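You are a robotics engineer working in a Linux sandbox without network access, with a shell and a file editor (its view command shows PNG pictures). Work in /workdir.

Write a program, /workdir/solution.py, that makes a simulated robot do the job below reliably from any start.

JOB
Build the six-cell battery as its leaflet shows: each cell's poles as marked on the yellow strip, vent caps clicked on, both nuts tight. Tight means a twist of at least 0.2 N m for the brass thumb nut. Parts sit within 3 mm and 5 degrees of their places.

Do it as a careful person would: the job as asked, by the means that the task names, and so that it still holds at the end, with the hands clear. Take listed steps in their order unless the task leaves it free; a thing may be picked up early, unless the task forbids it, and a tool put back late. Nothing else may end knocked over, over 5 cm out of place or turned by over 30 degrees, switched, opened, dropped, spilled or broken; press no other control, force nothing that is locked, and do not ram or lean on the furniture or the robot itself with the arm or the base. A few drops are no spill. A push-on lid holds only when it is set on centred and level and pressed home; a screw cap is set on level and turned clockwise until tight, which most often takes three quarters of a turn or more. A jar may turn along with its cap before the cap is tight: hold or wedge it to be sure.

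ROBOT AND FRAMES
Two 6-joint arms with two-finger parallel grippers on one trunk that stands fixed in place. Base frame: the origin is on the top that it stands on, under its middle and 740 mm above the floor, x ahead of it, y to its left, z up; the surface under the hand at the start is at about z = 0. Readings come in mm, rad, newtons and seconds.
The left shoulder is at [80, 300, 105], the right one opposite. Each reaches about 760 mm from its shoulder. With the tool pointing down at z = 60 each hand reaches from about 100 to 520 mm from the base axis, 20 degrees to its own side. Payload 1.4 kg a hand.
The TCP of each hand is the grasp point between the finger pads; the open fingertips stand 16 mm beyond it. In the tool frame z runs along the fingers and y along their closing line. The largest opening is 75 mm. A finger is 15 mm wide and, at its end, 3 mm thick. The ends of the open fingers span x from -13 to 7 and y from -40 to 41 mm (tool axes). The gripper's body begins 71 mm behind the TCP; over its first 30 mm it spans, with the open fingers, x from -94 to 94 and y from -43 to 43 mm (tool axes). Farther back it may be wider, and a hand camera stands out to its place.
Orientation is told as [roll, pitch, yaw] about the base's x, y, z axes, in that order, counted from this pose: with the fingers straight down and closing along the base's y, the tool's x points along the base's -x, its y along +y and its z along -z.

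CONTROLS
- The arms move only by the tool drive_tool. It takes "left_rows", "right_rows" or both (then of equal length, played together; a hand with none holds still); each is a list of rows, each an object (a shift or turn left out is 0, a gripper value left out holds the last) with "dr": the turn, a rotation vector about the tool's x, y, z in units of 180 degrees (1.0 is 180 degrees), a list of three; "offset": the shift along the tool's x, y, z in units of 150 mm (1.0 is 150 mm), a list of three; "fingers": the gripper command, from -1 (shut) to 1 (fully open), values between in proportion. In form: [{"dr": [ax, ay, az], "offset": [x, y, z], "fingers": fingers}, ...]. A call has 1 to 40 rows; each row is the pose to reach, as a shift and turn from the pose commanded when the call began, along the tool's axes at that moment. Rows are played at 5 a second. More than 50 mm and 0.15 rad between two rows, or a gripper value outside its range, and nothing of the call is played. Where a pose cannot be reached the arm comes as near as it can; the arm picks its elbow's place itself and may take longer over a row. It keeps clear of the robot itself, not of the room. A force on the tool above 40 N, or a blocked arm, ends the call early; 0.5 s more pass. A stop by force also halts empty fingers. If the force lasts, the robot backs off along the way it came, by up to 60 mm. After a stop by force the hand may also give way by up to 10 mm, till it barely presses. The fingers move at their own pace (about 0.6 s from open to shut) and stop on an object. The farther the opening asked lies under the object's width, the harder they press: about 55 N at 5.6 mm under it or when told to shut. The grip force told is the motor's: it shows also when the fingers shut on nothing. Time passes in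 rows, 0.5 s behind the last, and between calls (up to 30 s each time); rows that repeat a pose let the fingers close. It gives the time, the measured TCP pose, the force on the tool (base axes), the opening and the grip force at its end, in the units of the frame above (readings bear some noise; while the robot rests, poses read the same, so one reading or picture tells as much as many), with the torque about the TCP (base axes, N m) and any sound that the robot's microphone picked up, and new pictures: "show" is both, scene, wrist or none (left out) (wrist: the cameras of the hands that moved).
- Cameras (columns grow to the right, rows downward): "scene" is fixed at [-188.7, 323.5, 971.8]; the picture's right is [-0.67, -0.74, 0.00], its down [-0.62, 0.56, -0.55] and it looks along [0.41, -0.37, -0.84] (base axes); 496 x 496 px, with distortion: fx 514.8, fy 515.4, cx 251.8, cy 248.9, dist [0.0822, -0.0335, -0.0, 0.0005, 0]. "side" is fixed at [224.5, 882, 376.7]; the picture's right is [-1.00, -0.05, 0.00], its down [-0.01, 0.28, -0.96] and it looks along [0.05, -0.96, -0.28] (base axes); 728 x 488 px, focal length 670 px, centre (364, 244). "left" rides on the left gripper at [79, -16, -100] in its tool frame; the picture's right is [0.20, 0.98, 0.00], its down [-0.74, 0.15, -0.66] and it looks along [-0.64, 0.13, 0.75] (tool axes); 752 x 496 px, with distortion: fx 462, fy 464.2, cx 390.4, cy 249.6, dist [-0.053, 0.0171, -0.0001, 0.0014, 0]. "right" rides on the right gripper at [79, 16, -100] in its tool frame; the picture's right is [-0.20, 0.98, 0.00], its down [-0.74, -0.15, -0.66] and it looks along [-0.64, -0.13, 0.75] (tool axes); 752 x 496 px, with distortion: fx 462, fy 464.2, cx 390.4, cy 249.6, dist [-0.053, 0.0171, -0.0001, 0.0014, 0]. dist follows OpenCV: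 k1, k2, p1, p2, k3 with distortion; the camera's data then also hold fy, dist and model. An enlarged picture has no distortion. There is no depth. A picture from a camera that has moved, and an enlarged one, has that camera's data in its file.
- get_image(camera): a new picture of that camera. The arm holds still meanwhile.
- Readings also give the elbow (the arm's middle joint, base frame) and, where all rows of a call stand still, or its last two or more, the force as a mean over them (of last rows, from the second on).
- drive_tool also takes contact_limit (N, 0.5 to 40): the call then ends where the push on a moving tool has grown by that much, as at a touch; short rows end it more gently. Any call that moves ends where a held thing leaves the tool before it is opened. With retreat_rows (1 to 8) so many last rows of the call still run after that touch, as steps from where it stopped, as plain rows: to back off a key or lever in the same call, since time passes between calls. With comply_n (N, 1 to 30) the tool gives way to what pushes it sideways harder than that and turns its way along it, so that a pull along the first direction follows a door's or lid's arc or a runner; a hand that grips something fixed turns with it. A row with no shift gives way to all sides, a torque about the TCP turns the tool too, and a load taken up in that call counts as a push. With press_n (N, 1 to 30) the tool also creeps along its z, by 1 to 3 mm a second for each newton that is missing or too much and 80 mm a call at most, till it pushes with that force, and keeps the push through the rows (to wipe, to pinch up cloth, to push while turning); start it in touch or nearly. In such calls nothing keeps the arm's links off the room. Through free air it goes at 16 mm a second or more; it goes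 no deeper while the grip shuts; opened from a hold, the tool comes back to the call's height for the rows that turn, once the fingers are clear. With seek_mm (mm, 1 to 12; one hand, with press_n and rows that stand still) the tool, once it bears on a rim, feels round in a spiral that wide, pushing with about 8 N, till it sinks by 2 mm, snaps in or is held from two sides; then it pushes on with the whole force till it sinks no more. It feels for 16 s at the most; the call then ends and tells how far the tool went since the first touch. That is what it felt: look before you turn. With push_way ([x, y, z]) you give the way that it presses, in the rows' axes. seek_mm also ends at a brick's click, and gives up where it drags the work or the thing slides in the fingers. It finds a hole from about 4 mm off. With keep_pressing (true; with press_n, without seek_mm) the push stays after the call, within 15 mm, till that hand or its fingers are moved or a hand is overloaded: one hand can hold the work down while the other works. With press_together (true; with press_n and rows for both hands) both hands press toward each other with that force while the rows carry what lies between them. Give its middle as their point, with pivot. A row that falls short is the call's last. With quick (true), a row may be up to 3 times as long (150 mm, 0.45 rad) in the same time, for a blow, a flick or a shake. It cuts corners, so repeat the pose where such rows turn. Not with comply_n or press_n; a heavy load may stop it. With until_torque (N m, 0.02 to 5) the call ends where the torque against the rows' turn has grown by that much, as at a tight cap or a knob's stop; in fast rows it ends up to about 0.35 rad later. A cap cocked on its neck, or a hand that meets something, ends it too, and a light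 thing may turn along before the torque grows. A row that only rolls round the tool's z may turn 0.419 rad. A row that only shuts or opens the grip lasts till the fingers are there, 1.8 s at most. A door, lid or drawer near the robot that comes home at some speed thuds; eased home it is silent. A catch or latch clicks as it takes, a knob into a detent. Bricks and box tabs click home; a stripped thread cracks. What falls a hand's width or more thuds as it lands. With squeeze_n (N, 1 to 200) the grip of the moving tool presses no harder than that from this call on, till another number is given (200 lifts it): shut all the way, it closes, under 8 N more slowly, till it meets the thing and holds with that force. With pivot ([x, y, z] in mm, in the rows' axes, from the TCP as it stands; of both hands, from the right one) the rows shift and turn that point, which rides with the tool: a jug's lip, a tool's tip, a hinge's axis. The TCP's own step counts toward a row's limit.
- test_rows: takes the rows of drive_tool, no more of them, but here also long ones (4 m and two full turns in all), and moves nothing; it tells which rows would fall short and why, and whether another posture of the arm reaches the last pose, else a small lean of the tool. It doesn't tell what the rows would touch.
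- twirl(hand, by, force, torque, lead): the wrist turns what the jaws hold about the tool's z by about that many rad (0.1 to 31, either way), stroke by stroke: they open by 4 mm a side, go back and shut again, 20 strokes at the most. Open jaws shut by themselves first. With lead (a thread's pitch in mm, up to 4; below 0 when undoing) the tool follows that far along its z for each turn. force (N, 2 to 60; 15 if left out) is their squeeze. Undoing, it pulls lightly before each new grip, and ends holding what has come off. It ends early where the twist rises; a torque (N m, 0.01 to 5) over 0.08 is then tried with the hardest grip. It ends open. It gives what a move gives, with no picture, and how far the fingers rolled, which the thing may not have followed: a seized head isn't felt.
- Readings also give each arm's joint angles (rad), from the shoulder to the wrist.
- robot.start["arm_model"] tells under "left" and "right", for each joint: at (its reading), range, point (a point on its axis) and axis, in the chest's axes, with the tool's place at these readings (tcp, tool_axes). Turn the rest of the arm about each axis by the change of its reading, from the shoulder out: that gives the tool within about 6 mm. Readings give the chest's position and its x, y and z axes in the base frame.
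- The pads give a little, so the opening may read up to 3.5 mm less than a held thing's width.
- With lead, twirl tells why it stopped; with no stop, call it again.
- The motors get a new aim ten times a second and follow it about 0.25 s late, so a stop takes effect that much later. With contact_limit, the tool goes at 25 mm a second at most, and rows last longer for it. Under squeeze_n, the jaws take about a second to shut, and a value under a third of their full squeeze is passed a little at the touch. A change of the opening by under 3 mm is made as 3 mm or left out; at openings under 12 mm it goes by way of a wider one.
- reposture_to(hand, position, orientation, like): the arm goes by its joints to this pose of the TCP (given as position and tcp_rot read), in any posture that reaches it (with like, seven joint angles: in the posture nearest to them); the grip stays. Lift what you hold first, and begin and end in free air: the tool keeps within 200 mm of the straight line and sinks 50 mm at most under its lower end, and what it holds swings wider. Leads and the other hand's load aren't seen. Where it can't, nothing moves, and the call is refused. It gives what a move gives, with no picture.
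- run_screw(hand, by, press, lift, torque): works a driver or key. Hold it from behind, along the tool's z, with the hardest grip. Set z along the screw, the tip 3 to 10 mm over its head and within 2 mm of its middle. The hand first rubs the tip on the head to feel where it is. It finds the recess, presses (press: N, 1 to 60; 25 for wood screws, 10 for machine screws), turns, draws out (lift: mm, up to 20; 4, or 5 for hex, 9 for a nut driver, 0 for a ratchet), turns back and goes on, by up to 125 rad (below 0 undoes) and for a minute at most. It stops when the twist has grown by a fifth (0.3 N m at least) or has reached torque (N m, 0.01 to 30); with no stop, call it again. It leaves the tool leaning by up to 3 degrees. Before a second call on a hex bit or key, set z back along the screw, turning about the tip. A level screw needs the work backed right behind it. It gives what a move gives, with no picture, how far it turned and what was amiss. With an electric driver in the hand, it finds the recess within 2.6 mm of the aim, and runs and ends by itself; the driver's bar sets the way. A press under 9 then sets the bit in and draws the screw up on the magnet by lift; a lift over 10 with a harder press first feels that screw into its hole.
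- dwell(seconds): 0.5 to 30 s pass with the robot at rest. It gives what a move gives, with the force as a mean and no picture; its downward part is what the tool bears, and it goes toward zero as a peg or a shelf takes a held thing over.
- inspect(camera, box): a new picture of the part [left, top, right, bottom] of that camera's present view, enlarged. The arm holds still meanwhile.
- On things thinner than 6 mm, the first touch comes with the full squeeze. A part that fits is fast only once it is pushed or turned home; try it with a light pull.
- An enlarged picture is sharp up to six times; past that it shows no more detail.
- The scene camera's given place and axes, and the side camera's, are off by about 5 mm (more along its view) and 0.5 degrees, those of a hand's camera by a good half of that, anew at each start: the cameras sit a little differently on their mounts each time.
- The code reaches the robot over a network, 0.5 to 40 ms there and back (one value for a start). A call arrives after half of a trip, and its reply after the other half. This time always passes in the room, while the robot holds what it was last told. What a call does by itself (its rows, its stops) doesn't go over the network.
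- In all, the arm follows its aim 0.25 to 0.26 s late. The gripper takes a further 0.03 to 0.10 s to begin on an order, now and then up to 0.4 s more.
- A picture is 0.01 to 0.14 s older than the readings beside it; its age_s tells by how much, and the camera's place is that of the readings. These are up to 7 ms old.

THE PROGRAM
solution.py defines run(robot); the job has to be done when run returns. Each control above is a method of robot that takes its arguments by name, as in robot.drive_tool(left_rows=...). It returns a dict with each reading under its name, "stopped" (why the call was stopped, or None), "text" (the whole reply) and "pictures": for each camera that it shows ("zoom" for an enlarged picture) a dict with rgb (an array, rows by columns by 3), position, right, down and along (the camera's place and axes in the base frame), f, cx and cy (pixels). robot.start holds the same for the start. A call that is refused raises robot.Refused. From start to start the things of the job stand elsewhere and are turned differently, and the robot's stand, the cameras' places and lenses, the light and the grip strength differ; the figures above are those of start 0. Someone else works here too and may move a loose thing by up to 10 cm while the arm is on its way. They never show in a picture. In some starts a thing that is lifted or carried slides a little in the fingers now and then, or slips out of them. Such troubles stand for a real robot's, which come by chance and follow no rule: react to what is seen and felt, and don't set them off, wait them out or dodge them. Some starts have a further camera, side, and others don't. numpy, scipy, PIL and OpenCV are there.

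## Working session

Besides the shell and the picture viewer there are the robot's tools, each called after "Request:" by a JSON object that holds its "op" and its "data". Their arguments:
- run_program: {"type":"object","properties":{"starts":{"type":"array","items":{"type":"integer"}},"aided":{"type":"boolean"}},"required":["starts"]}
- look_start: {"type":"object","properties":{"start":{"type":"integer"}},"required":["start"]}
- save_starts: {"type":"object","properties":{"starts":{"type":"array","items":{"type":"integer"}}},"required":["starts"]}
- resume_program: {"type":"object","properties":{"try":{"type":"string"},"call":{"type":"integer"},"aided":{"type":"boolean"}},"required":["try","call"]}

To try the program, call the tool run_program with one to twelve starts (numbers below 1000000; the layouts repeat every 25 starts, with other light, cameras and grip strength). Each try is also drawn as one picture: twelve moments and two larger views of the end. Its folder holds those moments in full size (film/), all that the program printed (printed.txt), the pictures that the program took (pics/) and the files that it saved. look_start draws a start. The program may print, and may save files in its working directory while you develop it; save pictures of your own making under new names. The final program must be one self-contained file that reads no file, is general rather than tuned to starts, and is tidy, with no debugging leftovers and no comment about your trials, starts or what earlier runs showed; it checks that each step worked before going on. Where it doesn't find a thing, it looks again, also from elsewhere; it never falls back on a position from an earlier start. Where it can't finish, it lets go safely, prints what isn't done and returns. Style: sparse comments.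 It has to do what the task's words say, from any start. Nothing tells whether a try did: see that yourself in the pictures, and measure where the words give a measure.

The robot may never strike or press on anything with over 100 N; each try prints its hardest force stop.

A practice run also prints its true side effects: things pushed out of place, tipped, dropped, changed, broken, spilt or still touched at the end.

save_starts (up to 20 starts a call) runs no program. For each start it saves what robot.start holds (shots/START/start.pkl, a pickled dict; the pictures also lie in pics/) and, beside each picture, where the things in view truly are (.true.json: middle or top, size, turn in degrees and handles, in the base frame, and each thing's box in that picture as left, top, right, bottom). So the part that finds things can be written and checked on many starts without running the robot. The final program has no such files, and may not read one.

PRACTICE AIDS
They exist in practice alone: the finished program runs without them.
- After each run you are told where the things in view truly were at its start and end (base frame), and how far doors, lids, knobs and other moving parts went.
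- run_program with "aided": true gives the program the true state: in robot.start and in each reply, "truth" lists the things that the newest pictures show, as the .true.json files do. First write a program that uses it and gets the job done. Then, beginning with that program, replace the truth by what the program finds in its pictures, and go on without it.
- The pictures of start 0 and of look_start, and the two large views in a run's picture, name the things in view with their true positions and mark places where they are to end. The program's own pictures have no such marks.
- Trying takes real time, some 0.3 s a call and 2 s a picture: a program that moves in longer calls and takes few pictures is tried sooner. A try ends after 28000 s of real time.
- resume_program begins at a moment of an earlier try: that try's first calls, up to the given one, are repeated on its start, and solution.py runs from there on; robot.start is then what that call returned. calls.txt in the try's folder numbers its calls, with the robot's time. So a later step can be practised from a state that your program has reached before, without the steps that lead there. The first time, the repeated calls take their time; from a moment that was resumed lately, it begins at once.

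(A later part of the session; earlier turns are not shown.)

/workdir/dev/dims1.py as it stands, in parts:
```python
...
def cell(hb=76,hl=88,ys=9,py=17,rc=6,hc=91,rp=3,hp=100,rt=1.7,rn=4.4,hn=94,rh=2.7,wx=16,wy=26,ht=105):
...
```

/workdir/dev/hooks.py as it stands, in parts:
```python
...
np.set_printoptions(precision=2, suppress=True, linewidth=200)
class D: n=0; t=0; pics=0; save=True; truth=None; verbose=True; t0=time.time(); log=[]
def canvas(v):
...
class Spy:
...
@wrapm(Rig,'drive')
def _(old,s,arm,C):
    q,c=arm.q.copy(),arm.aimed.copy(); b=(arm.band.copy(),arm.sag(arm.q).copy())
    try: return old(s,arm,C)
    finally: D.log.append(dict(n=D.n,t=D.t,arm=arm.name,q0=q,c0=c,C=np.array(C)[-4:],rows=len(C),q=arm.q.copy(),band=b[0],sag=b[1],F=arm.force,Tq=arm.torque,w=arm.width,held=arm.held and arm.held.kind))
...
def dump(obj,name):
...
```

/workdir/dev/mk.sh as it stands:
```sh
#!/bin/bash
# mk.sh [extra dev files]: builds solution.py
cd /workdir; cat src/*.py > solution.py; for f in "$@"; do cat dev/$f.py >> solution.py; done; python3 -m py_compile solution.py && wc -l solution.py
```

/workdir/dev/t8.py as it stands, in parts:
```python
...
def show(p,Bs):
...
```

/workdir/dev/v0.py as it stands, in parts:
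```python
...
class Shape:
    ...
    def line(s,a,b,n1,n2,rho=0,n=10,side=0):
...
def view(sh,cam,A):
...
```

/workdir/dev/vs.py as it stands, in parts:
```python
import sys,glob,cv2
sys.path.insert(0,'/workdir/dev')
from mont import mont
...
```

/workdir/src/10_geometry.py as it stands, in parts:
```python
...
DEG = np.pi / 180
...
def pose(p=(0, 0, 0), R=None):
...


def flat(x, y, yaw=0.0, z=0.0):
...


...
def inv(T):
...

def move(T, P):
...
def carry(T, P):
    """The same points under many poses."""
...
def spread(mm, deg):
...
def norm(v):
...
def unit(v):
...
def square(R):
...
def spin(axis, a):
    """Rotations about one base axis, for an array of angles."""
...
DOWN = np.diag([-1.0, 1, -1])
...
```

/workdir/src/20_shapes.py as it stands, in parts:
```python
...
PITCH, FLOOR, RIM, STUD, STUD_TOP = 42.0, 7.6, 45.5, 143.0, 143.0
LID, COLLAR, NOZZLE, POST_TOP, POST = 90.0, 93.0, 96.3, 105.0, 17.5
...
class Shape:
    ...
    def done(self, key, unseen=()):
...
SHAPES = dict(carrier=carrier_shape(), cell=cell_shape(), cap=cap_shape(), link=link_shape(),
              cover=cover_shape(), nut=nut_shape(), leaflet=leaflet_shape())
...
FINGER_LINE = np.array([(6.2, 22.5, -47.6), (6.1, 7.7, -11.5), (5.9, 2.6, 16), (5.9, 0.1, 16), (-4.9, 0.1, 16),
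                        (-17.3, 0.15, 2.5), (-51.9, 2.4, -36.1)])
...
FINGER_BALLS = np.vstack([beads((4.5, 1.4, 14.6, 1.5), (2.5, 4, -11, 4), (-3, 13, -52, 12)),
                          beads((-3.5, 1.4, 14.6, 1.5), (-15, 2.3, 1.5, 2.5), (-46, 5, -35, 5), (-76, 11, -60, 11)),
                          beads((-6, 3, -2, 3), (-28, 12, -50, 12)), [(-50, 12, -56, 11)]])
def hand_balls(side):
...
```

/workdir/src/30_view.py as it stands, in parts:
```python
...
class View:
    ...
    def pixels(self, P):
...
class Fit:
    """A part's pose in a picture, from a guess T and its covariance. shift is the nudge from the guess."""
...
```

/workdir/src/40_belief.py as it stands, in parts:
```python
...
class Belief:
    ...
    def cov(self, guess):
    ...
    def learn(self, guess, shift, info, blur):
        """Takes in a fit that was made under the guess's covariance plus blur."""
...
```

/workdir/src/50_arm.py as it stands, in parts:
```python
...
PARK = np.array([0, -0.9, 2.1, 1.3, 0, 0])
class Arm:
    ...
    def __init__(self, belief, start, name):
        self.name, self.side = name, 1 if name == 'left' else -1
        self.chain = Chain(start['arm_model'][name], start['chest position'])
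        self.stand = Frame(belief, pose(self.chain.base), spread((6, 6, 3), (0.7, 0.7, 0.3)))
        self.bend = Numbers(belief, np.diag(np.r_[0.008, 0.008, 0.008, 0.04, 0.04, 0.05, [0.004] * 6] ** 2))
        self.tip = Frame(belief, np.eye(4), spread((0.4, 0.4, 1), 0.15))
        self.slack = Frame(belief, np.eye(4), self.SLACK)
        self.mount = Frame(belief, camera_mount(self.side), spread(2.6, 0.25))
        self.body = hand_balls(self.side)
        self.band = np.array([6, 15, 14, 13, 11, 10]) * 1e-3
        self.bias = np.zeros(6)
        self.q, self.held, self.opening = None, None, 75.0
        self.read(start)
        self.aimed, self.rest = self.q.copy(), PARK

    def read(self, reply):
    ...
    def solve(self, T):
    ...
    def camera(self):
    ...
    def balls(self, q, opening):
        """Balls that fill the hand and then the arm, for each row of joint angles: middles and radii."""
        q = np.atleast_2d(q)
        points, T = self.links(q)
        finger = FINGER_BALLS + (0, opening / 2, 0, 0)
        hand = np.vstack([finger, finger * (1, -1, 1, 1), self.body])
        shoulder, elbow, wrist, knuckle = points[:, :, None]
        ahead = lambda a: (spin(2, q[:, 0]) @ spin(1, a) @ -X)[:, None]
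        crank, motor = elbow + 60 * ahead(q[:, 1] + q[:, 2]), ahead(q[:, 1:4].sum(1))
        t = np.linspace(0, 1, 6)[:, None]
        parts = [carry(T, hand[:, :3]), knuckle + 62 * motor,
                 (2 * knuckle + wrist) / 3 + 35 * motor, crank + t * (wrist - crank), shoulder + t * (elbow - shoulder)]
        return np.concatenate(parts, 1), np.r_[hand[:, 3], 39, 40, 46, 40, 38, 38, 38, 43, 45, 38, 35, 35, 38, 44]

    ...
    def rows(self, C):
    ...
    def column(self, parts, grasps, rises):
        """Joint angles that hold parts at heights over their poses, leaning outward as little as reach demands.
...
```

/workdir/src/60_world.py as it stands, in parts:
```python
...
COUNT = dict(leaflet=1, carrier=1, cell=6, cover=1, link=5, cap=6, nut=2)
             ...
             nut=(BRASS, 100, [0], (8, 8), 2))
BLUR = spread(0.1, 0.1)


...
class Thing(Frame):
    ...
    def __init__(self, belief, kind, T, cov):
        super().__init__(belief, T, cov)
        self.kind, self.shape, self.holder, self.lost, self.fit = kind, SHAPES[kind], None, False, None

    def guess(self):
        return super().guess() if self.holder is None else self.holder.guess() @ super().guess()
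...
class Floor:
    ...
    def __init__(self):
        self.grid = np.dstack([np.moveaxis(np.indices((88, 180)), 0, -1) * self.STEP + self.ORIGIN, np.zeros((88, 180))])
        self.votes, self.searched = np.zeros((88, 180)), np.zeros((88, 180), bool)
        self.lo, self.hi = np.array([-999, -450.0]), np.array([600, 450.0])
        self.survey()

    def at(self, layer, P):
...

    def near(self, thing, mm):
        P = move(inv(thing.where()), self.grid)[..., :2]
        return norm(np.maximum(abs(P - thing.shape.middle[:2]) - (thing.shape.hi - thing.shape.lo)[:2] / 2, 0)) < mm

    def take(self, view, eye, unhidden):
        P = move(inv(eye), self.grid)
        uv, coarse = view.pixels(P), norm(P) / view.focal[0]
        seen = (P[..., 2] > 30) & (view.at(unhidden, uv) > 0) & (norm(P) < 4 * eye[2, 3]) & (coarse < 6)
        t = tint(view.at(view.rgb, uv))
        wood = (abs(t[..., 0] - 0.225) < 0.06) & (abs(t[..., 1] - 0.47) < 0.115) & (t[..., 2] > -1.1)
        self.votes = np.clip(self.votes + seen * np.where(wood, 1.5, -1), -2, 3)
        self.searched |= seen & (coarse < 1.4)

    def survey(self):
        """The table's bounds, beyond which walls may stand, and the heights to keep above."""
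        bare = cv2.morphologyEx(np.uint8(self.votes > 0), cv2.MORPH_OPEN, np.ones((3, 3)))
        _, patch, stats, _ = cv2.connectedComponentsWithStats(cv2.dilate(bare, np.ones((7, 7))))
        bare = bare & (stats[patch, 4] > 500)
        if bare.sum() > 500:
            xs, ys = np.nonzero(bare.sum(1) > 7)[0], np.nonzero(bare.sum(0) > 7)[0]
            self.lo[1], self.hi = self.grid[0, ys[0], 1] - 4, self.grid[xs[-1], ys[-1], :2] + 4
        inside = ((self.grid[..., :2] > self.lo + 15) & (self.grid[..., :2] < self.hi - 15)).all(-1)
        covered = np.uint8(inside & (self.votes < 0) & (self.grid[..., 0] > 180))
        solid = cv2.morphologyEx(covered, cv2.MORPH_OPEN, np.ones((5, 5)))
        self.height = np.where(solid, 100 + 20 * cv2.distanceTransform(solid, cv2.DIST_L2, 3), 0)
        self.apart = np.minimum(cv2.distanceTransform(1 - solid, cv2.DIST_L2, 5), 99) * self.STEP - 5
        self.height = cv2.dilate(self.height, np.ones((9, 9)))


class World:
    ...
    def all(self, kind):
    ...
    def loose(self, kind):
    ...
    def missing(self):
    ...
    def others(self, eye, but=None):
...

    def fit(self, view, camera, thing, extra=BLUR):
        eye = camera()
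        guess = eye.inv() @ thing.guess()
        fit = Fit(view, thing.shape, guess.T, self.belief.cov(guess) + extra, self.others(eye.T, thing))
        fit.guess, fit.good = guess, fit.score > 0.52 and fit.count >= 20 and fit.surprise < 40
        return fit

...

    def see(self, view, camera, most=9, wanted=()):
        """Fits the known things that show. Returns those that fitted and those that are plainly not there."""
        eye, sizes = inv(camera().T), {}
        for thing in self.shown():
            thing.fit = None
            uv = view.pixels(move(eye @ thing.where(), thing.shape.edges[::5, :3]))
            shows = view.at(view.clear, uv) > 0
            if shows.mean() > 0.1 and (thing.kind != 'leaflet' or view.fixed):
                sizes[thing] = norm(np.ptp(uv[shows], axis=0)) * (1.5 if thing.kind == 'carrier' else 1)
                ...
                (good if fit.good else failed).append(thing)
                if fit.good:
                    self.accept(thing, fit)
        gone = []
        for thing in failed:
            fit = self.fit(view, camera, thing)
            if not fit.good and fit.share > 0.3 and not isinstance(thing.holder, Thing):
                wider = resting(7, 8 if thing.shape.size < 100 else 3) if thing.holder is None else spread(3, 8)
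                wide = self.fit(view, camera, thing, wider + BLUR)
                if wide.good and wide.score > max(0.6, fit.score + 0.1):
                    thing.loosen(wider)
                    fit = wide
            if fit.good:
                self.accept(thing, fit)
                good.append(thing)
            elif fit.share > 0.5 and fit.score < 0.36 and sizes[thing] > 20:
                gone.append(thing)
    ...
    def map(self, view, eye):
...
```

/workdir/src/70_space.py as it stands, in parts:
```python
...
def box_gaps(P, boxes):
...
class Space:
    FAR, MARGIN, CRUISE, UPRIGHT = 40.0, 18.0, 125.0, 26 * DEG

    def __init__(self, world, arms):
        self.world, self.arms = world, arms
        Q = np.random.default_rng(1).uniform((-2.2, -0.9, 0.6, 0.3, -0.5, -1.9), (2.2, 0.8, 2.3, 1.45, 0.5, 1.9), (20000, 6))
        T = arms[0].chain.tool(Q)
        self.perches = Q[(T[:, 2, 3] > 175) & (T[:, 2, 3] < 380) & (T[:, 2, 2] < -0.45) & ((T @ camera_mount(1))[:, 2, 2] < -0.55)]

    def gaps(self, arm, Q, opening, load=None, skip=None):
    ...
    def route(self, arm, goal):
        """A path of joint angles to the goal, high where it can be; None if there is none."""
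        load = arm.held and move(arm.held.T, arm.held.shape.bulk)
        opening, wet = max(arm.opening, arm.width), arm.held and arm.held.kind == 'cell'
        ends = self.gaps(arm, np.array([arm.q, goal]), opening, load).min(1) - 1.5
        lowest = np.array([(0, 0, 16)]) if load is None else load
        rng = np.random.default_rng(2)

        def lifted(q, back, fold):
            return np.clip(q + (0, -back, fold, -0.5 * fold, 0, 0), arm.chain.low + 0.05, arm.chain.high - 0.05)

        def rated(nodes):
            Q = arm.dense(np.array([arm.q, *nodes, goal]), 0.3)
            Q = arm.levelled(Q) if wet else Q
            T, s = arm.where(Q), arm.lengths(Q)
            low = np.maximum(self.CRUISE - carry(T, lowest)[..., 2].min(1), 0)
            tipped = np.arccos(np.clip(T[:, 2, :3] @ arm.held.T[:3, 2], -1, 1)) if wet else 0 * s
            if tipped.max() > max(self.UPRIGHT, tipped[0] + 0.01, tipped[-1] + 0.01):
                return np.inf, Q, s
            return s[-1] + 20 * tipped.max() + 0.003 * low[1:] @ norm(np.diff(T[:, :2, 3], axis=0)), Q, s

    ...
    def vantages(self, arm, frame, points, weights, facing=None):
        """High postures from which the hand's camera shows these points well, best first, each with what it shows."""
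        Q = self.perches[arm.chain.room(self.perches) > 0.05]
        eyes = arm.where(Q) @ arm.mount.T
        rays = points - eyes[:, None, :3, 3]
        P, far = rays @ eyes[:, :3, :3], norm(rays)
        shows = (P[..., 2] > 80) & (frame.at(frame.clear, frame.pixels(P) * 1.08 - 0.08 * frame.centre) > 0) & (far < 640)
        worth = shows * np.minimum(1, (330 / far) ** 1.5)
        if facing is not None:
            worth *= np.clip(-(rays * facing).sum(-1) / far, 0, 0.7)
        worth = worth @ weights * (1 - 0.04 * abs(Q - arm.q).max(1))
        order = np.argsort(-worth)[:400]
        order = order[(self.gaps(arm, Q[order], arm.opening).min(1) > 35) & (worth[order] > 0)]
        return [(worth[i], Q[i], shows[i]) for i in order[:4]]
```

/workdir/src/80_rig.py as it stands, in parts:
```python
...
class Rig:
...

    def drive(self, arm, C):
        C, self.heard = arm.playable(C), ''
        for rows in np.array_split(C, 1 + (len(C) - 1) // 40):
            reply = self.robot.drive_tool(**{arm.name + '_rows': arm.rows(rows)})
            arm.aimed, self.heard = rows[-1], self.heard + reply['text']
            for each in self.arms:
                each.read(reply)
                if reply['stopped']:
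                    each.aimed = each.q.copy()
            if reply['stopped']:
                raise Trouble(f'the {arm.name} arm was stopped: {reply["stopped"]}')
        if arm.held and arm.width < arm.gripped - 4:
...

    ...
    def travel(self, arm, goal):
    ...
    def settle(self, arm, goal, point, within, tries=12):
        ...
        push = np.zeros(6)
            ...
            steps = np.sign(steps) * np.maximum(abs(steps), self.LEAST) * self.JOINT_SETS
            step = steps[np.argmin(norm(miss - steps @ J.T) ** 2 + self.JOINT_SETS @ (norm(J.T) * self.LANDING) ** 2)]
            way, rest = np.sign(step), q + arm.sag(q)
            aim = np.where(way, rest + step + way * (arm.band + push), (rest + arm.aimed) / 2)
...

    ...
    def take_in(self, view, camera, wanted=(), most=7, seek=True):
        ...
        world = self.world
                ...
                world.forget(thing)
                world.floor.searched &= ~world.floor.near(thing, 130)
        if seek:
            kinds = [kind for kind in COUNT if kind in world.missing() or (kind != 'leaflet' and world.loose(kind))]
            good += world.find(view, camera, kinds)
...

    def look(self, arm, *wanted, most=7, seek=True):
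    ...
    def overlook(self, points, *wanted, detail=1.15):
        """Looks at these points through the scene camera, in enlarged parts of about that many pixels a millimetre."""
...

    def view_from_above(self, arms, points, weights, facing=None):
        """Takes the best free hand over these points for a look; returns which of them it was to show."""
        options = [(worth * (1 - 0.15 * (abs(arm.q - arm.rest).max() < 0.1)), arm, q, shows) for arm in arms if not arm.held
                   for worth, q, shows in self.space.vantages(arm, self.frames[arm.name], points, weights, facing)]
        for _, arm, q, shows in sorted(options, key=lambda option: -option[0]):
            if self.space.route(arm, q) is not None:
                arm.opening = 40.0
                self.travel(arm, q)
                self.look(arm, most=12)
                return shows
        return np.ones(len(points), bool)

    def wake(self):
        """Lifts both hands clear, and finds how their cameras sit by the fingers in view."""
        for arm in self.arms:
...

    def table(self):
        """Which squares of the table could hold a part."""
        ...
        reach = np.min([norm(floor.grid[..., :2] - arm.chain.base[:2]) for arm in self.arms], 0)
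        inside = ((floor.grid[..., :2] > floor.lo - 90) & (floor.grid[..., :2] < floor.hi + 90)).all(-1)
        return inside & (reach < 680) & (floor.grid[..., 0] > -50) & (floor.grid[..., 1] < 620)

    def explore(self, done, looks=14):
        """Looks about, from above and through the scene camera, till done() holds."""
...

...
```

```bash
cd /workdir; cat > dev/ed.py <<'E'
def sub(f,a,b,n=1):
    f='/workdir/'+f; s=open(f).read(); assert a in s,(f,a); open(f,'w').write(s.replace(a,b,n))
def cut(f,a,b,new=''):
    f='/workdir/'+f; s=open(f).read(); i=s.index(a); j=len(s) if b is None else s.index(b,i+1); open(f,'w').write(s[:i]+new+s[j:])
E
cd dev; python3 - <<'E'
from ed import *
W='src/60_world.py'; R='src/80_rig.py'; S='src/70_space.py'; A='src/50_arm.py'
sub(W,"BLUR = spread(0.1, 0.1)\n","")
cut(W,"    def fit(self, view, camera, thing, extra=BLUR):","    def see(",'''    def fit(self, view, camera, thing, extra=0):
        eye = camera()
        guess = eye.inv() @ thing.guess()
        far = norm(move(guess.T, thing.shape.key))
        blur = spread(far / 900, 0.08 + far / 3000)
        fit = Fit(view, thing.shape, guess.T, self.belief.cov(guess) + blur + extra, self.others(eye.T, thing))
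        fit.guess, fit.blur, fit.good = guess, blur, fit.score > 0.52 and fit.count >= 20 and fit.surprise < 40
        return fit

    def accept(self, thing, fit):
        self.belief.learn(fit.guess, fit.shift, fit.info, fit.blur)
        thing.fit = fit

''')
sub(W,"wider + BLUR)","wider)")
sub(W,"np.zeros((88, 180)), np.zeros((88, 180), bool)","np.zeros((88, 180)), np.zeros((2, 88, 180))")
cut(W,"        self.searched |= seen","    def survey",'''        free = cv2.erode(unhidden, np.ones((15, 15)))
        for searched, height in zip(self.searched, (10, LID)):
            P = move(inv(eye), self.grid + height * Z)
            sharp = np.clip(1.9 - norm(P) / view.focal[0], 0, 1) * np.clip(2 * (eye[2, 3] - height) / norm(P), 0, 1)
            searched += (P[..., 2] > 30) * view.at(free, view.pixels(P)) * sharp

''')
sub(R,"world.floor.searched &= ~world.floor.near(thing, 130)","world.floor.searched[:, world.floor.near(thing, 110)] = 0")
sub(R,"(kind != 'leaflet' and world.loose(kind))","(COUNT[kind] > 1 and world.loose(kind))")
cut(R,"    def view_from_above(","    def wake(",'''    def view_from_above(self, arms, points, weights, facing=None):
        """Takes the best free hand over these points for a look; returns which of them it was to show."""
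        options = [(worth * (1 - 0.15 * (abs(arm.q - arm.rest).max() < 0.1)), arm, q, shows) for arm in arms if not arm.held
                   for worth, q, shows in self.space.vantages(arm, self.frames[arm.name], points, weights, facing)]
        for _, arm, q, shows in sorted(options, key=lambda option: -option[0]):
            if self.space.route(arm, q) is not None:
                arm.opening = 40.0
                self.travel(arm, q)
                arm.perched = [q, *arm.perched[:8]]
                self.look(arm, most=10)
                return shows
        return np.ones(len(points), bool)

''')
cut(R,"    def explore(","    def survey(",'''    def explore(self, done, looks=16):
        """Looks about, from above and through the scene camera, till done() holds."""
        world, floor = self.world, self.world.floor
        tried = np.ones(floor.votes.shape)
        for n in range(looks):
            if done():
                return True
            tall = int('cell' in world.missing())
            apart = np.min([norm(floor.grid - t.where()[:3, 3]) for t in world.shown() if t.kind != 'leaflet'] + [200 + 0 * tried], 0)
            weights = self.table() * tried * np.exp(-1.2 * floor.searched[tall] - np.maximum(apart - 100, 0) / 40)
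            weights *= np.where((floor.votes < 0) & (floor.apart < 15), 0.2, 1) * np.where(floor.inside(0), 1, 0.3)
            for thing in world.shown():
                weights[floor.near(thing, 12)] = 0
            some = np.zeros(tried.shape, bool)
            some[n % 3::3, n // 3 % 3::3] = True
            some &= weights >= max(np.sort(weights[some])[-250], 1e-9)
            shown = np.zeros(some.shape, np.uint8)
            shown[some] = self.view_from_above(self.arms, floor.grid[some] + (10, LID)[tall] * Z, weights[some])
            tried *= np.where(cv2.dilate(shown, np.ones((3, 3))), 0.5, 1)
            if n % 5 == 2 and not done():
                self.overlook(floor.grid[self.table() & (apart < 190) & ((floor.searched[tall] < 1) | (n > 2))])
        return done()

''')
sub(R,'''        inside = ((floor.grid[..., :2] > floor.lo - 90) & (floor.grid[..., :2] < floor.hi + 90)).all(-1)
        return inside & (reach''','''        return floor.inside(-90) & (reach''')
sub(W,'''        inside = ((self.grid[..., :2] > self.lo + 15) & (self.grid[..., :2] < self.hi - 15)).all(-1)
        covered = np.uint8(inside &''','''        covered = np.uint8(self.inside(15) &''')
sub(W,"    def near(self, thing, mm):",'''    def inside(self, mm):
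        return ((self.grid[..., :2] > self.lo + mm) & (self.grid[..., :2] < self.hi - mm)).all(-1)

    def near(self, thing, mm):''')
sub(A,"self.aimed, self.rest = self.q.copy(), PARK","self.aimed, self.rest, self.perched = self.q.copy(), PARK, [PARK]")
sub(A,"self.q, self.held, self.opening = None, None, 75.0","self.q, self.held, self.opening, self.gripped = None, None, 75.0, 0.0")
sub(A,'''        finger = FINGER_BALLS + (0, opening / 2, 0, 0)
        hand = np.vstack([finger, finger * (1, -1, 1, 1), self.body])
''','''        hand = np.vstack([FINGER_BALLS, FINGER_BALLS * (1, -1, 1, 1), self.body])
        spreading = np.repeat([Y, -Y, 0 * Y], [len(FINGER_BALLS), len(FINGER_BALLS), len(self.body)], 0)
''')
sub(A,"carry(T, hand[:, :3]),","carry(T, hand[:, :3] + np.reshape(opening, (-1, 1, 1)) / 2 * spreading),")
sub(S,"        self.perches = Q[(T[:, 2, 3] > 175) & (T[:, 2, 3] < 380) &","        lowest = carry(T, np.array([(0, 0, 16), (105, 0, -100), (-90, 0, -60)]))[..., 2].min(1)\n        self.perches = Q[(lowest > 165) & (T[:, 2, 3] < 380) &")
sub(S,"FAR, MARGIN, CRUISE, UPRIGHT = 40.0, 18.0, 125.0, 26 * DEG","FAR, MARGIN, UPRIGHT = 40.0, 18.0, 26 * DEG")
sub(S,"        rng = np.random.default_rng(2)\n","        rng, cruise = np.random.default_rng(2), 20 + (POST_TOP if self.world.all('carrier') else STUD_TOP)\n")
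sub(S,"self.CRUISE","cruise")
sub(S,"        Q = self.perches[arm.chain.room(self.perches) > 0.05]\n","        Q = self.perches[(arm.chain.room(self.perches) > 0.05) & (norm(self.perches[:, None] - arm.perched).min(1) > 0.7)]\n")
sub(S,"order = np.argsort(-worth)[:400]","order = np.argsort(-worth)[:150]")
sub(R,'''            step = steps[np.argmin(norm(miss - steps @ J.T) ** 2 + self.JOINT_SETS @ (norm(J.T) * self.LANDING) ** 2)]
''','''            steps = np.clip(steps, np.minimum(arm.chain.low + 0.02 - q, 0), np.maximum(arm.chain.high - 0.02 - q, 0))
            step = steps[np.argmin(norm(miss - steps @ J.T) ** 2 + self.JOINT_SETS @ (norm(J.T) * self.LANDING) ** 2)]
''')
sub(R,'''    def drive(self, arm, C):''','''    def drive(self, arm, C, **options):''')
sub(R,"arm.rows(rows)})","arm.rows(rows)}, **options)")
H='dev/hooks.py'
sub(H,"def _(old,s,arm,C):","def _(old,s,arm,C,**k):"); sub(H,"old(s,arm,C)","old(s,arm,C,**k)")
sub(H,"class D:",'''import sys, types, builtins
_m=types.ModuleType('sol'); sys.modules['sol']=_m
for _k,_v in list(globals().items()):
    if isinstance(_v,type) and _v.__module__==__name__: _v.__module__='sol'; setattr(_m,_k,_v)
_f=open('log.txt','w')
def print(*a,**k): builtins.print(*a,file=_f,flush=True,**k)
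class D:''')
E
cd ..; cat > src/90_job.py <<'E'


# ---------------------------------------------------------------- ways to hold a part

class Grips:
    """The tool's poses in a part's frame: by closing line (degrees, width) and by lean about that line."""

    def __init__(self, kind, lines, turns, tips, clear, top, best=0):
        shape, self.clear, self.top, found = SHAPES[kind], clear, top, []
        self.turns = np.array([flat(0, 0, 2 * np.pi * k / turns) for k in range(turns)])
        self.pad = np.array([0.5, 0, 10]) if kind != 'cell' else np.array([-2.0, 0, 2])
        hand = np.vstack([hand_balls(1), hand_balls(-1)])
        for yaw, width in lines:
            for tilt in range(-40, 41, 10):
                T = pose(R=spin(2, yaw * DEG) @ spin(1, -tilt * DEG) @ DOWN) @ pose(-self.pad)
                T[2, 3] += tips - move(T, FINGER_LINE)[:, 2].min()
                if (box_gaps(move(T, hand[:, :3]), shape.hull) > hand[:, 3] + 3).all():
                    found.append((T, width, 0.7 * ((tilt - best) / 30) ** 2))
        self.poses, self.widths, self.costs = map(np.array, zip(*found))


GRIPS = dict(cell=Grips('cell', [(0, 52), (90, 32), (180, 52), (270, 32)], 1, 68, 38, 120),
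             cap=Grips('cap', [(0, 16)], 12, 3.5, 13, 60, 10),
             link=Grips('link', [(0, 14), (90, 24)], 2, 7, 17, 65),
             cover=Grips('cover', [(0, 15)], 2, 21, 20, 70),
             nut=Grips('nut', [(0, 25.6)], 12, 5, 12, 60))


class Place:
    """Where a part is to go. entry: the height over its seat at which it first meets what takes it."""

    def __init__(self, kind, name, holder, T, entry=0.0, posts=()):
        self.kind, self.name, self.holder, self.T, self.entry, self.posts = kind, name, holder, T, entry, posts
        self.part = None

    def where(self):
        T = self.T if self.holder is None else self.holder.where() @ self.T
        if self.posts:
            a, b = (move(cell.part.where(), (0, y, COLLAR)) for cell, y in self.posts)
            T = pose((a + b) / 2, square(np.c_[unit(b - a), np.cross(T[:3, 2], unit(b - a)), T[:3, 2]]))
        return T


class Planner:
    def __init__(self, rig):
        self.arms, self.world, self.space, self.spare = rig.arms, rig.world, rig.space, 8.0

    def rises(self, kind, entry):
        exact = max(entry, GRIPS[kind].clear) + 4
        return np.r_[0, exact / 2, exact, np.linspace(exact, GRIPS[kind].top, 4)[1:]]

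    def rate(self, arm, kind, T, entry=0.0, skip=None, held=None):
        """Costs of holding a part at T and lifting it from there, by turn of the part and by grip."""
        grips, rises = GRIPS[kind], self.rises(kind, entry)
        poses, widths = (grips.poses, grips.widths) if held is None else (inv(held)[None], np.array([arm.width]))
        costs = np.full((len(grips.turns), len(poses)), np.inf)
        room = arm.solve(T @ grips.turns[:, None] @ poses)[1]
        s, g = np.nonzero(room > (0.06 if held is None else 0.036))
        if len(s):
            Q, leans = arm.column(T @ grips.turns[s], poses[g], rises)
            ok = (leans[:, 2] == 0) & (leans.max(1) < (24 if kind == 'cell' else 50) * DEG) & (abs(np.diff(Q, axis=1)).max((1, 2)) < 0.8)
            s, g, Q, leans = s[ok], g[ok], Q[ok], leans[ok]
        if len(s):
            load = carry(np.linalg.inv(poses[g]), SHAPES[kind].bulk)[:, None]
            load = np.where((rises > entry + 3)[:, None, None], load, -arm.chain.TIP * 0.8).reshape(Q.size // 6, -1, 3)
            gaps = self.space.gaps(arm, Q.reshape(-1, 6), np.repeat(widths[g] + self.spare, len(rises)), load, skip)
            gaps = gaps.reshape(len(s), len(rises), -1).min(1)
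            cost = 3 * np.exp(-gaps / 5).sum(1) + 6 * np.exp(-arm.chain.room(Q[:, 2]) / 0.06) + 3 * np.exp(-room[s, g] / 0.1)
            cost += leans.max(1) / (15 if kind == 'cell' else 50) / DEG
            costs[s, g] = np.where(gaps.min(1) > self.spare / 8 - 1, cost, np.inf)
        return costs

    def at_part(self, arm, part):
        return self.rate(arm, part.kind, part.where(), skip=part) + GRIPS[part.kind].costs

    def at_place(self, arm, place, part=None):
        return self.rate(arm, place.kind, place.where(), place.entry, part, part.T if part and part is arm.held else None)

    def spots(self, part, count):
        """Free places on the table for setting a part down, the handiest first."""
        floor, radius = self.world.floor, norm(part.shape.hi[:2])
        bare = cv2.distanceTransform(np.uint8((floor.votes > 0) | floor.near(part, 25)), cv2.DIST_L2, 5) * floor.STEP
        P = floor.grid[(bare > min(radius, 35) + 10) & (floor.grid[..., 0] > 110) & floor.inside(100)]
        free = np.min([box_gaps(move(inv(t.where()), P + 3 * Z), t.shape.hull) for t in self.world.shown() if t not in (part,)], 0)
        reach = np.max([norm(P - arm.chain.base) for arm in self.arms], 0)
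        cost = np.where(free > min(radius, 30) + 18, reach / 60 + 40 / np.maximum(free - min(radius, 30), 1) + (free < 60), np.inf)
        rng, found = np.random.default_rng(len(P)), []
        while len(found) < count and np.isfinite(cost).any():
            p = P[cost.argmin()]
            cost[norm(P - p) < 35] = np.inf
            for yaw in (rng.uniform(0, np.pi) + np.arange(4) * np.pi / 4)[:1 if len(GRIPS[part.kind].turns) > 2 else 4]:
                T = flat(*p[:2], yaw)
                gap = min(box_gaps(move(inv(t.where()) @ T, part.shape.bulk), t.shape.hull).min() for t in self.world.shown() if t is not part)
                if gap > 15:
                    found.append(Place(part.kind, 'a free spot', None, T))
        return found

    def choose(self, parts, places):
        """The next move: an arm, a part, the places it may go to, and what each grip costs from there on."""
        idle = {arm: 0.7 * (abs(arm.q - arm.rest).max() < 0.1) for arm in self.arms}
        ends = {arm: np.min([self.at_place(arm, place).min(0) for place in places], 0) for arm in self.arms}
        picks = {(arm, part): self.at_part(arm, part).min(0) + idle[arm] + 2 * part.failures for arm in self.arms for part in parts}
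        arm, part = min(picks, key=lambda key: (picks[key] + ends[key[0]]).min())
        best = (picks[arm, part] + ends[arm]).min(), arm, part, places, ends[arm]
        if best[0] > 9:
            for arm, part in sorted(picks, key=lambda key: picks[key].min())[:2]:
                for spot in self.spots(part, 32) if np.isfinite(picks[arm, part]).any() else ():
                    there = self.at_place(arm, spot, part).min(0)
                    if (picks[arm, part] + there).min() + 5 < best[0]:
                        after = min((self.at_place(other, spot, part).min(0) + GRIPS[part.kind].costs + ends[other]).min()
                                    for other in self.arms if np.isfinite(ends[other]).any())
                        cost = (picks[arm, part] + there).min() + after + 4 + 3 * part.moves
                        if cost < best[0]:
                            best = cost, arm, part, [spot], there
        return best
E
python3 - <<'E'
import sys; sys.path.insert(0,'/workdir/dev')
from ed import *
sub('src/60_world.py',"None, False, None\n","None, False, None\n        self.failures = self.moves = 0\n")
E
cat > dev/r_survey.py <<'E'
def save_world(rig,robot):
    W=rig.world
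    pickle.dump(robot.start.get('truth'),open('truth.pkl','wb')); pickle.dump(D.log,open('log.pkl','wb'))
    pickle.dump(dict(things=[(t.kind,t.where()) for t in W.shown()],floor=W.floor.__dict__,strip=W.strip,marks=W.marks,arms=[dict(stand=a.stand.T,bend=a.bend.value,mount=a.mount.T) for a in rig.arms]),open('world.pkl','wb'))
def run(robot):
    rig=Rig(Spy(robot))
    try: rig.survey()
    except Exception: print(traceback.format_exc())
    builtins.print(rig.world.missing(),D.n,round(time.process_time()))
    save_world(rig,robot); dump(rig,'rig.pkl')
E
dev/mk.sh hooks r_survey
```

```text
1705 solution.py
```

Request:
{"op": "run_program", "data": {"starts": [0,1,2,3,4,5,6,7], "aided": true}}

```text
start 0: the program ran to its end; ended at 63 s after 33 calls; force stops 0; side effects: none; picture: runs/011_start0/film.png
truly, at the start (base frame, mm): blue cell carrier middle [319.0, -90.0, 72.0], turned 93.0 degrees; wet cell middle [367.0, 122.0, 53.0], turned -175.0 degrees; wet cell middle [129.0, 196.0, 53.0], turned 57.0 degrees; wet cell middle [242.0, 135.0, 53.0], turned -40.0 degrees; wet cell middle [269.0, 217.0, 53.0], turned 35.0 degrees; wet cell middle [416.0, 308.0, 53.0], turned -20.0 degrees; wet cell middle [482.0, 232.0, 53.0], turned 43.0 degrees; cell link middle [535.0, -393.0, 12.0], turned -148.0 degrees; cell link middle [227.0, -106.0, 12.0], turned -152.0 degrees; cell link middle [445.0, -243.0, 12.0], turned -75.0 degrees; cell link middle [163.0, -200.0, 12.0], turned -176.0 degrees; cell link middle [272.0, -395.0, 12.0], turned 106.0 degrees; clear cover middle [484.0, -23.0, 20.0], turned -89.0 degrees; vent cap middle [103.0, -143.0, 8.0], turned -5.0 degrees; vent cap middle [246.0, -461.0, 8.0], turned 118.0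 degrees; vent cap middle [565.0, -313.0, 8.0], turned 145.0 degrees
truly, at the end (base frame, mm): blue cell carrier middle [319.0, -90.0, 72.0], turned 93.0 degrees; wet cell middle [367.0, 122.0, 53.0], turned -175.0 degrees; wet cell middle [129.0, 196.0, 53.0], turned 57.0 degrees; wet cell middle [242.0, 135.0, 53.0], turned -40.0 degrees; wet cell middle [269.0, 217.0, 53.0], turned 35.0 degrees; wet cell middle [416.0, 308.0, 53.0], turned -20.0 degrees; wet cell middle [482.0, 232.0, 53.0], turned 43.0 degrees; cell link middle [535.0, -393.0, 12.0], turned -148.0 degrees; cell link middle [227.0, -106.0, 12.0], turned -152.0 degrees; cell link middle [445.0, -243.0, 12.0], turned -75.0 degrees; cell link middle [163.0, -200.0, 12.0], turned -176.0 degrees; cell link middle [272.0, -395.0, 12.0], turned 106.0 degrees; clear cover middle [484.0, -23.0, 20.0], turned -89.0 degrees; vent cap middle [103.0, -143.0, 8.0], turned -5.0 degrees; vent cap middle [246.0, -461.0, 8.0], turned 118.0 degrees; vent cap middle [565.0, -313.0, 8.0], turned 145.0 degrees
[] 33 18

start 1: the program ran to its end; ended at 53 s after 29 calls; force stops 0; side effects: none; picture: runs/011_start1/film.png
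truly, at the start (base frame, mm): blue cell carrier middle [345.0, -173.0, 72.0], turned -90.0 degrees; wet cell middle [222.0, -9.0, 53.0], turned -160.0 degrees; wet cell middle [150.0, -108.0, 53.0], turned -32.0 degrees; wet cell middle [329.0, 51.0, 53.0], turned 160.0 degrees; wet cell middle [366.0, 236.0, 53.0], turned -53.0 degrees; wet cell middle [537.0, 120.0, 53.0], turned 100.0 degrees; wet cell middle [454.0, 46.0, 53.0], turned -135.0 degrees; cell link middle [242.0, -274.0, 12.0], turned -96.0 degrees; cell link middle [224.0, -369.0, 12.0], turned -140.0 degrees; cell link middle [194.0, -489.0, 12.0], turned 94.0 degrees; cell link middle [118.0, -536.0, 12.0], turned 76.0 degrees; cell link middle [286.0, -442.0, 12.0], turned -57.0 degrees; clear cover middle [465.0, -186.0, 20.0], turned -104.0 degrees; vent cap middle [192.0, -546.0, 8.0], turned -26.0 degrees; vent cap middle [393.0, -521.0, 8.0], turned -9.0 degrees; vent cap middle [501.0, -519.0, 8.0], turned 84.0 degrees
truly, at the end (base frame, mm): blue cell carrier middle [345.0, -173.0, 72.0], turned -90.0 degrees; wet cell middle [222.0, -9.0, 53.0], turned -160.0 degrees; wet cell middle [150.0, -108.0, 53.0], turned -32.0 degrees; wet cell middle [329.0, 51.0, 53.0], turned 160.0 degrees; wet cell middle [366.0, 236.0, 53.0], turned -53.0 degrees; wet cell middle [537.0, 120.0, 53.0], turned 100.0 degrees; wet cell middle [454.0, 46.0, 53.0], turned -135.0 degrees; cell link middle [242.0, -274.0, 12.0], turned -96.0 degrees; cell link middle [224.0, -369.0, 12.0], turned -140.0 degrees; cell link middle [194.0, -489.0, 12.0], turned 94.0 degrees; cell link middle [118.0, -536.0, 12.0], turned 76.0 degrees; cell link middle [286.0, -442.0, 12.0], turned -57.0 degrees; clear cover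 middle [465.0, -186.0, 20.0], turned -104.0 degrees; vent cap middle [192.0, -546.0, 8.0], turned -26.0 degrees; vent cap middle [393.0, -521.0, 8.0], turned -9.0 degrees; vent cap middle [501.0, -519.0, 8.0], turned 84.0 degrees
[] 29 17

start 2: the program ran to its end; ended at 68 s after 24 calls; force stops 0; side effects: none; picture: runs/011_start2/film.png
truly, at the start (base frame, mm): blue cell carrier middle [360.0, -240.0, 72.0], turned -83.0 degrees; wet cell middle [203.0, -324.0, 53.0], turned -33.0 degrees; wet cell middle [135.0, -112.0, 53.0], turned 86.0 degrees; wet cell middle [244.0, -77.0, 53.0], turned -51.0 degrees; wet cell middle [230.0, -197.0, 53.0], turned -165.0 degrees; wet cell middle [335.0, -4.0, 53.0], turned -137.0 degrees; wet cell middle [466.0, 6.0, 53.0], turned -15.0 degrees; cell link middle [478.0, -563.0, 12.0], turned -143.0 degrees; cell link middle [388.0, -549.0, 12.0], turned 124.0 degrees; cell link middle [292.0, -461.0, 12.0], turned 16.0 degrees; cell link middle [318.0, -585.0, 12.0], turned -162.0 degrees; cell link middle [497.0, -448.0, 12.0], turned 60.0 degrees; clear cover middle [478.0, -210.0, 20.0], turned -95.0 degrees; vent cap middle [620.0, -596.0, 8.0], turned 145.0 degrees; vent cap middle [447.0, -448.0, 8.0], turned 53.0 degrees; vent cap middle [184.0, -600.0, 8.0], turned -162.0 degrees
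truly, at the end (base frame, mm): blue cell carrier middle [360.0, -240.0, 72.0], turned -83.0 degrees; wet cell middle [203.0, -324.0, 53.0], turned -33.0 degrees; wet cell middle [135.0, -112.0, 53.0], turned 86.0 degrees; wet cell middle [244.0, -77.0, 53.0], turned -51.0 degrees; wet cell middle [230.0, -197.0, 53.0], turned -165.0 degrees; wet cell middle [335.0, -4.0, 53.0], turned -137.0 degrees; wet cell middle [466.0, 6.0, 53.0], turned -15.0 degrees; cell link middle [478.0, -563.0, 12.0], turned -143.0 degrees; cell link middle [388.0, -549.0, 12.0], turned 124.0 degrees; cell link middle [292.0, -461.0, 12.0], turned 16.0 degrees; cell link middle [318.0, -585.0, 12.0], turned -162.0 degrees; cell link middle [497.0, -448.0, 12.0], turned 60.0 degrees; clear cover middle [478.0, -210.0, 20.0], turned -95.0 degrees; vent cap middle [620.0, -596.0, 8.0], turned 145.0 degrees; vent cap middle [447.0, -448.0, 8.0], turned 53.0 degrees; vent cap middle [184.0, -600.0, 8.0], turned -162.0 degrees
[] 24 49

start 3: the program ran to its end; ended at 64 s after 33 calls; force stops 0; side effects: none; picture: runs/011_start3/film.png
truly, at the start (base frame, mm): blue cell carrier middle [351.0, -31.0, 72.0], turned -93.0 degrees; wet cell middle [473.0, 162.0, 53.0], turned -20.0 degrees; wet cell middle [370.0, 355.0, 53.0], turned 0.0 degrees; wet cell middle [202.0, -64.0, 53.0], turned -148.0 degrees; wet cell middle [309.0, 253.0, 53.0], turned 28.0 degrees; wet cell middle [117.0, -15.0, 53.0], turned 97.0 degrees; wet cell middle [409.0, 248.0, 53.0], turned 153.0 degrees; cell link middle [333.0, -382.0, 12.0], turned 73.0 degrees; cell link middle [575.0, -367.0, 12.0], turned -150.0 degrees; cell link middle [187.0, -293.0, 12.0], turned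 161.0 degrees; cell link middle [470.0, -384.0, 12.0], turned 111.0 degrees; cell link middle [179.0, -150.0, 12.0], turned -151.0 degrees; clear cover middle [459.0, -132.0, 20.0], turned -92.0 degrees; vent cap middle [408.0, -331.0, 8.0], turned 29.0 degrees; vent cap middle [305.0, -219.0, 8.0], turned -167.0 degrees; vent cap middle [265.0, -203.0, 8.0], turned -74.0 degrees
truly, at the end (base frame, mm): blue cell carrier middle [351.0, -31.0, 72.0], turned -93.0 degrees; wet cell middle [473.0, 162.0, 53.0], turned -20.0 degrees; wet cell middle [370.0, 355.0, 53.0], turned 0.0 degrees; wet cell middle [202.0, -64.0, 53.0], turned -148.0 degrees; wet cell middle [309.0, 253.0, 53.0], turned 28.0 degrees; wet cell middle [117.0, -15.0, 53.0], turned 97.0 degrees; wet cell middle [409.0, 248.0, 53.0], turned 153.0 degrees; cell link middle [333.0, -382.0, 12.0], turned 73.0 degrees; cell link middle [575.0, -367.0, 12.0], turned -150.0 degrees; cell link middle [187.0, -293.0, 12.0], turned 161.0 degrees; cell link middle [470.0, -384.0, 12.0], turned 111.0 degrees; cell link middle [179.0, -150.0, 12.0], turned -151.0 degrees; clear cover middle [459.0, -132.0, 20.0], turned -92.0 degrees; vent cap middle [408.0, -331.0, 8.0], turned 29.0 degrees; vent cap middle [305.0, -219.0, 8.0], turned -167.0 degrees; vent cap middle [264.0, -145.0, 8.0], turned -59.0 degrees
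[] 33 20

start 4: the program ran to its end; ended at 53 s after 31 calls; force stops 0; side effects: none; picture: runs/011_start4/film.png
truly, at the start (base frame, mm): blue cell carrier middle [354.0, -104.0, 72.0], turned -88.0 degrees; wet cell middle [324.0, 335.0, 53.0], turned 72.0 degrees; wet cell middle [407.0, 152.0, 53.0], turned 16.0 degrees; wet cell middle [498.0, 184.0, 53.0], turned -38.0 degrees; wet cell middle [198.0, -3.0, 53.0], turned 17.0 degrees; wet cell middle [561.0, 268.0, 53.0], turned -20.0 degrees; wet cell middle [459.0, 268.0, 53.0], turned -78.0 degrees; cell link middle [448.0, -281.0, 12.0], turned -41.0 degrees; cell link middle [188.0, -490.0, 12.0], turned -7.0 degrees; cell link middle [576.0, -453.0, 12.0], turned -4.0 degrees; cell link middle [121.0, -41.0, 12.0], turned -160.0 degrees; cell link middle [140.0, -184.0, 12.0], turned -57.0 degrees; clear cover middle [467.0, -62.0, 20.0], turned -88.0 degrees; vent cap middle [528.0, -411.0, 8.0], turned 92.0 degrees; vent cap middle [231.0, -305.0, 8.0], turned 39.0 degrees; vent cap middle [484.0, -389.0, 8.0], turned -143.0 degrees
truly, at the end (base frame, mm): blue cell carrier middle [354.0, -104.0, 72.0], turned -88.0 degrees; wet cell middle [324.0, 335.0, 53.0], turned 72.0 degrees; wet cell middle [407.0, 152.0, 53.0], turned 16.0 degrees; wet cell middle [498.0, 184.0, 53.0], turned -38.0 degrees; wet cell middle [198.0, -3.0, 53.0], turned 17.0 degrees; wet cell middle [561.0, 268.0, 53.0], turned -20.0 degrees; wet cell middle [459.0, 268.0, 53.0], turned -78.0 degrees; cell link middle [448.0, -281.0, 12.0], turned -41.0 degrees; cell link middle [188.0, -490.0, 12.0], turned -7.0 degrees; cell link middle [576.0, -453.0, 12.0], turned -4.0 degrees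; cell link middle [121.0, -41.0, 12.0], turned -160.0 degrees; cell link middle [140.0, -184.0, 12.0], turned -57.0 degrees; clear cover middle [467.0, -62.0, 20.0], turned -88.0 degrees; vent cap middle [528.0, -411.0, 8.0], turned 92.0 degrees; vent cap middle [231.0, -305.0, 8.0], turned 39.0 degrees; vent cap middle [484.0, -389.0, 8.0], turned -143.0 degrees
[] 31 16

start 5: the program ran to its end; ended at 29 s after 17 calls; force stops 0; side effects: none; picture: runs/011_start5/film.png
truly, at the start (base frame, mm): blue cell carrier middle [370.0, -11.0, 72.0], turned 91.0 degrees; wet cell middle [104.0, 106.0, 53.0], turned 92.0 degrees; wet cell middle [481.0, 281.0, 53.0], turned 121.0 degrees; wet cell middle [265.0, -57.0, 53.0], turned -162.0 degrees; wet cell middle [394.0, 224.0, 53.0], turned 31.0 degrees; wet cell middle [256.0, 244.0, 53.0], turned 60.0 degrees; wet cell middle [388.0, 367.0, 53.0], turned 56.0 degrees; cell link middle [509.0, -233.0, 12.0], turned 16.0 degrees; cell link middle [601.0, -319.0, 12.0], turned 68.0 degrees; cell link middle [306.0, -332.0, 12.0], turned -168.0 degrees; cell link middle [190.0, -155.0, 12.0], turned -71.0 degrees; clear cover middle [470.0, -34.0, 20.0], turned -92.0 degrees; vent cap middle [271.0, -133.0, 8.0], turned 171.0 degrees; vent cap middle [144.0, -76.0, 8.0], turned -115.0 degrees; vent cap middle [601.0, -226.0, 8.0], turned 37.0 degrees; vent cap middle [498.0, -313.0, 8.0], turned 174.0 degrees
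truly, at the end (base frame, mm): blue cell carrier middle [370.0, -11.0, 72.0], turned 91.0 degrees; wet cell middle [104.0, 106.0, 53.0], turned 92.0 degrees; wet cell middle [481.0, 281.0, 53.0], turned 121.0 degrees; wet cell middle [265.0, -57.0, 53.0], turned -162.0 degrees; wet cell middle [394.0, 224.0, 53.0], turned 31.0 degrees; wet cell middle [256.0, 244.0, 53.0], turned 60.0 degrees; wet cell middle [388.0, 367.0, 53.0], turned 56.0 degrees; cell link middle [509.0, -233.0, 12.0], turned 16.0 degrees; cell link middle [601.0, -319.0, 12.0], turned 68.0 degrees; cell link middle [306.0, -332.0, 12.0], turned -168.0 degrees; cell link middle [190.0, -155.0, 12.0], turned -71.0 degrees; cell link middle [281.0, 140.0, 12.0], turned 112.0 degrees; clear cover middle [470.0, -34.0, 20.0], turned -92.0 degrees; vent cap middle [271.0, -133.0, 8.0], turned 171.0 degrees; vent cap middle [144.0, -76.0, 8.0], turned -115.0 degrees; vent cap middle [601.0, -226.0, 8.0], turned 37.0 degrees
['carrier', 'cell', 'cover', 'link', 'cap', 'nut'] 17 18

start 6: the program ran to its end; ended at 73 s after 37 calls; force stops 0; side effects: none; picture: runs/011_start6/film.png
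truly, at the start (base frame, mm): blue cell carrier middle [358.0, -267.0, 72.0], turned -91.0 degrees; wet cell middle [236.0, -298.0, 53.0], turned 89.0 degrees; wet cell middle [585.0, 8.0, 53.0], turned -37.0 degrees; wet cell middle [433.0, 124.0, 53.0], turned 7.0 degrees; wet cell middle [179.0, -67.0, 53.0], turned 26.0 degrees; wet cell middle [285.0, -62.0, 53.0], turned 81.0 degrees; wet cell middle [156.0, 31.0, 53.0], turned 86.0 degrees; cell link middle [144.0, -391.0, 12.0], turned -151.0 degrees; cell link middle [474.0, -534.0, 12.0], turned 168.0 degrees; cell link middle [407.0, -531.0, 12.0], turned -107.0 degrees; cell link middle [274.0, -598.0, 12.0], turned 70.0 degrees; cell link middle [218.0, -445.0, 12.0], turned -48.0 degrees; clear cover middle [464.0, -300.0, 20.0], turned -89.0 degrees; vent cap middle [217.0, -251.0, 8.0], turned 18.0 degrees; vent cap middle [183.0, -565.0, 8.0], turned 122.0 degrees; vent cap middle [387.0, -690.0, 8.0], turned 170.0 degrees
truly, at the end (base frame, mm): blue cell carrier middle [358.0, -267.0, 72.0], turned -91.0 degrees; wet cell middle [236.0, -298.0, 53.0], turned 89.0 degrees; wet cell middle [585.0, 8.0, 53.0], turned -37.0 degrees; wet cell middle [433.0, 124.0, 53.0], turned 7.0 degrees; wet cell middle [179.0, -67.0, 53.0], turned 26.0 degrees; wet cell middle [285.0, -62.0, 53.0], turned 81.0 degrees; wet cell middle [156.0, 31.0, 53.0], turned 86.0 degrees; cell link middle [144.0, -391.0, 12.0], turned -151.0 degrees; cell link middle [474.0, -534.0, 12.0], turned 168.0 degrees; cell link middle [407.0, -531.0, 12.0], turned -107.0 degrees; cell link middle [274.0, -598.0, 12.0], turned 70.0 degrees; cell link middle [218.0, -445.0, 12.0], turned -48.0 degrees; clear cover middle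 [464.0, -300.0, 20.0], turned -89.0 degrees; vent cap middle [217.0, -251.0, 8.0], turned 18.0 degrees; vent cap middle [183.0, -565.0, 8.0], turned 122.0 degrees; vent cap middle [387.0, -690.0, 8.0], turned 170.0 degrees
[] 37 21

start 7: the program ran to its end; ended at 129 s after 72 calls; force stops 0; side effects: none; picture: runs/011_start7/film.png
truly, at the start (base frame, mm): blue cell carrier middle [321.0, 27.0, 72.0], turned -87.0 degrees; wet cell middle [206.0, 60.0, 53.0], turned -87.0 degrees; wet cell middle [485.0, 324.0, 53.0], turned 160.0 degrees; wet cell middle [400.0, 241.0, 53.0], turned -4.0 degrees; wet cell middle [218.0, 250.0, 53.0], turned 168.0 degrees; wet cell middle [214.0, 461.0, 53.0], turned 89.0 degrees; wet cell middle [514.0, 420.0, 53.0], turned 62.0 degrees; cell link middle [281.0, -242.0, 12.0], turned -80.0 degrees; cell link middle [97.0, -104.0, 12.0], turned 33.0 degrees; cell link middle [402.0, -179.0, 12.0], turned 117.0 degrees; cell link middle [475.0, -209.0, 12.0], turned 147.0 degrees; cell link middle [267.0, -343.0, 12.0], turned 171.0 degrees; clear cover middle [477.0, 112.0, 20.0], turned -86.0 degrees; vent cap middle [589.0, -277.0, 8.0], turned -7.0 degrees; vent cap middle [340.0, -190.0, 8.0], turned -123.0 degrees; vent cap middle [219.0, -207.0, 8.0], turned 123.0 degrees
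truly, at the end (base frame, mm): blue cell carrier middle [321.0, 27.0, 72.0], turned -87.0 degrees; wet cell middle [206.0, 60.0, 53.0], turned -87.0 degrees; wet cell middle [485.0, 324.0, 53.0], turned 160.0 degrees; wet cell middle [400.0, 241.0, 53.0], turned -4.0 degrees; wet cell middle [218.0, 250.0, 53.0], turned 168.0 degrees; wet cell middle [214.0, 461.0, 53.0], turned 89.0 degrees; wet cell middle [514.0, 420.0, 53.0], turned 62.0 degrees; cell link middle [281.0, -242.0, 12.0], turned -80.0 degrees; cell link middle [97.0, -104.0, 12.0], turned 33.0 degrees; cell link middle [402.0, -179.0, 12.0], turned 117.0 degrees; cell link middle [475.0, -209.0, 12.0], turned 147.0 degrees; cell link middle [267.0, -343.0, 12.0], turned 171.0 degrees; clear cover middle [477.0, 112.0, 20.0], turned -86.0 degrees; vent cap middle [226.0, 14.0, 8.0], turned -51.0 degrees; vent cap middle [589.0, -277.0, 8.0], turned -7.0 degrees; vent cap middle [340.0, -190.0, 8.0], turned -123.0 degrees
[] 72 38
```

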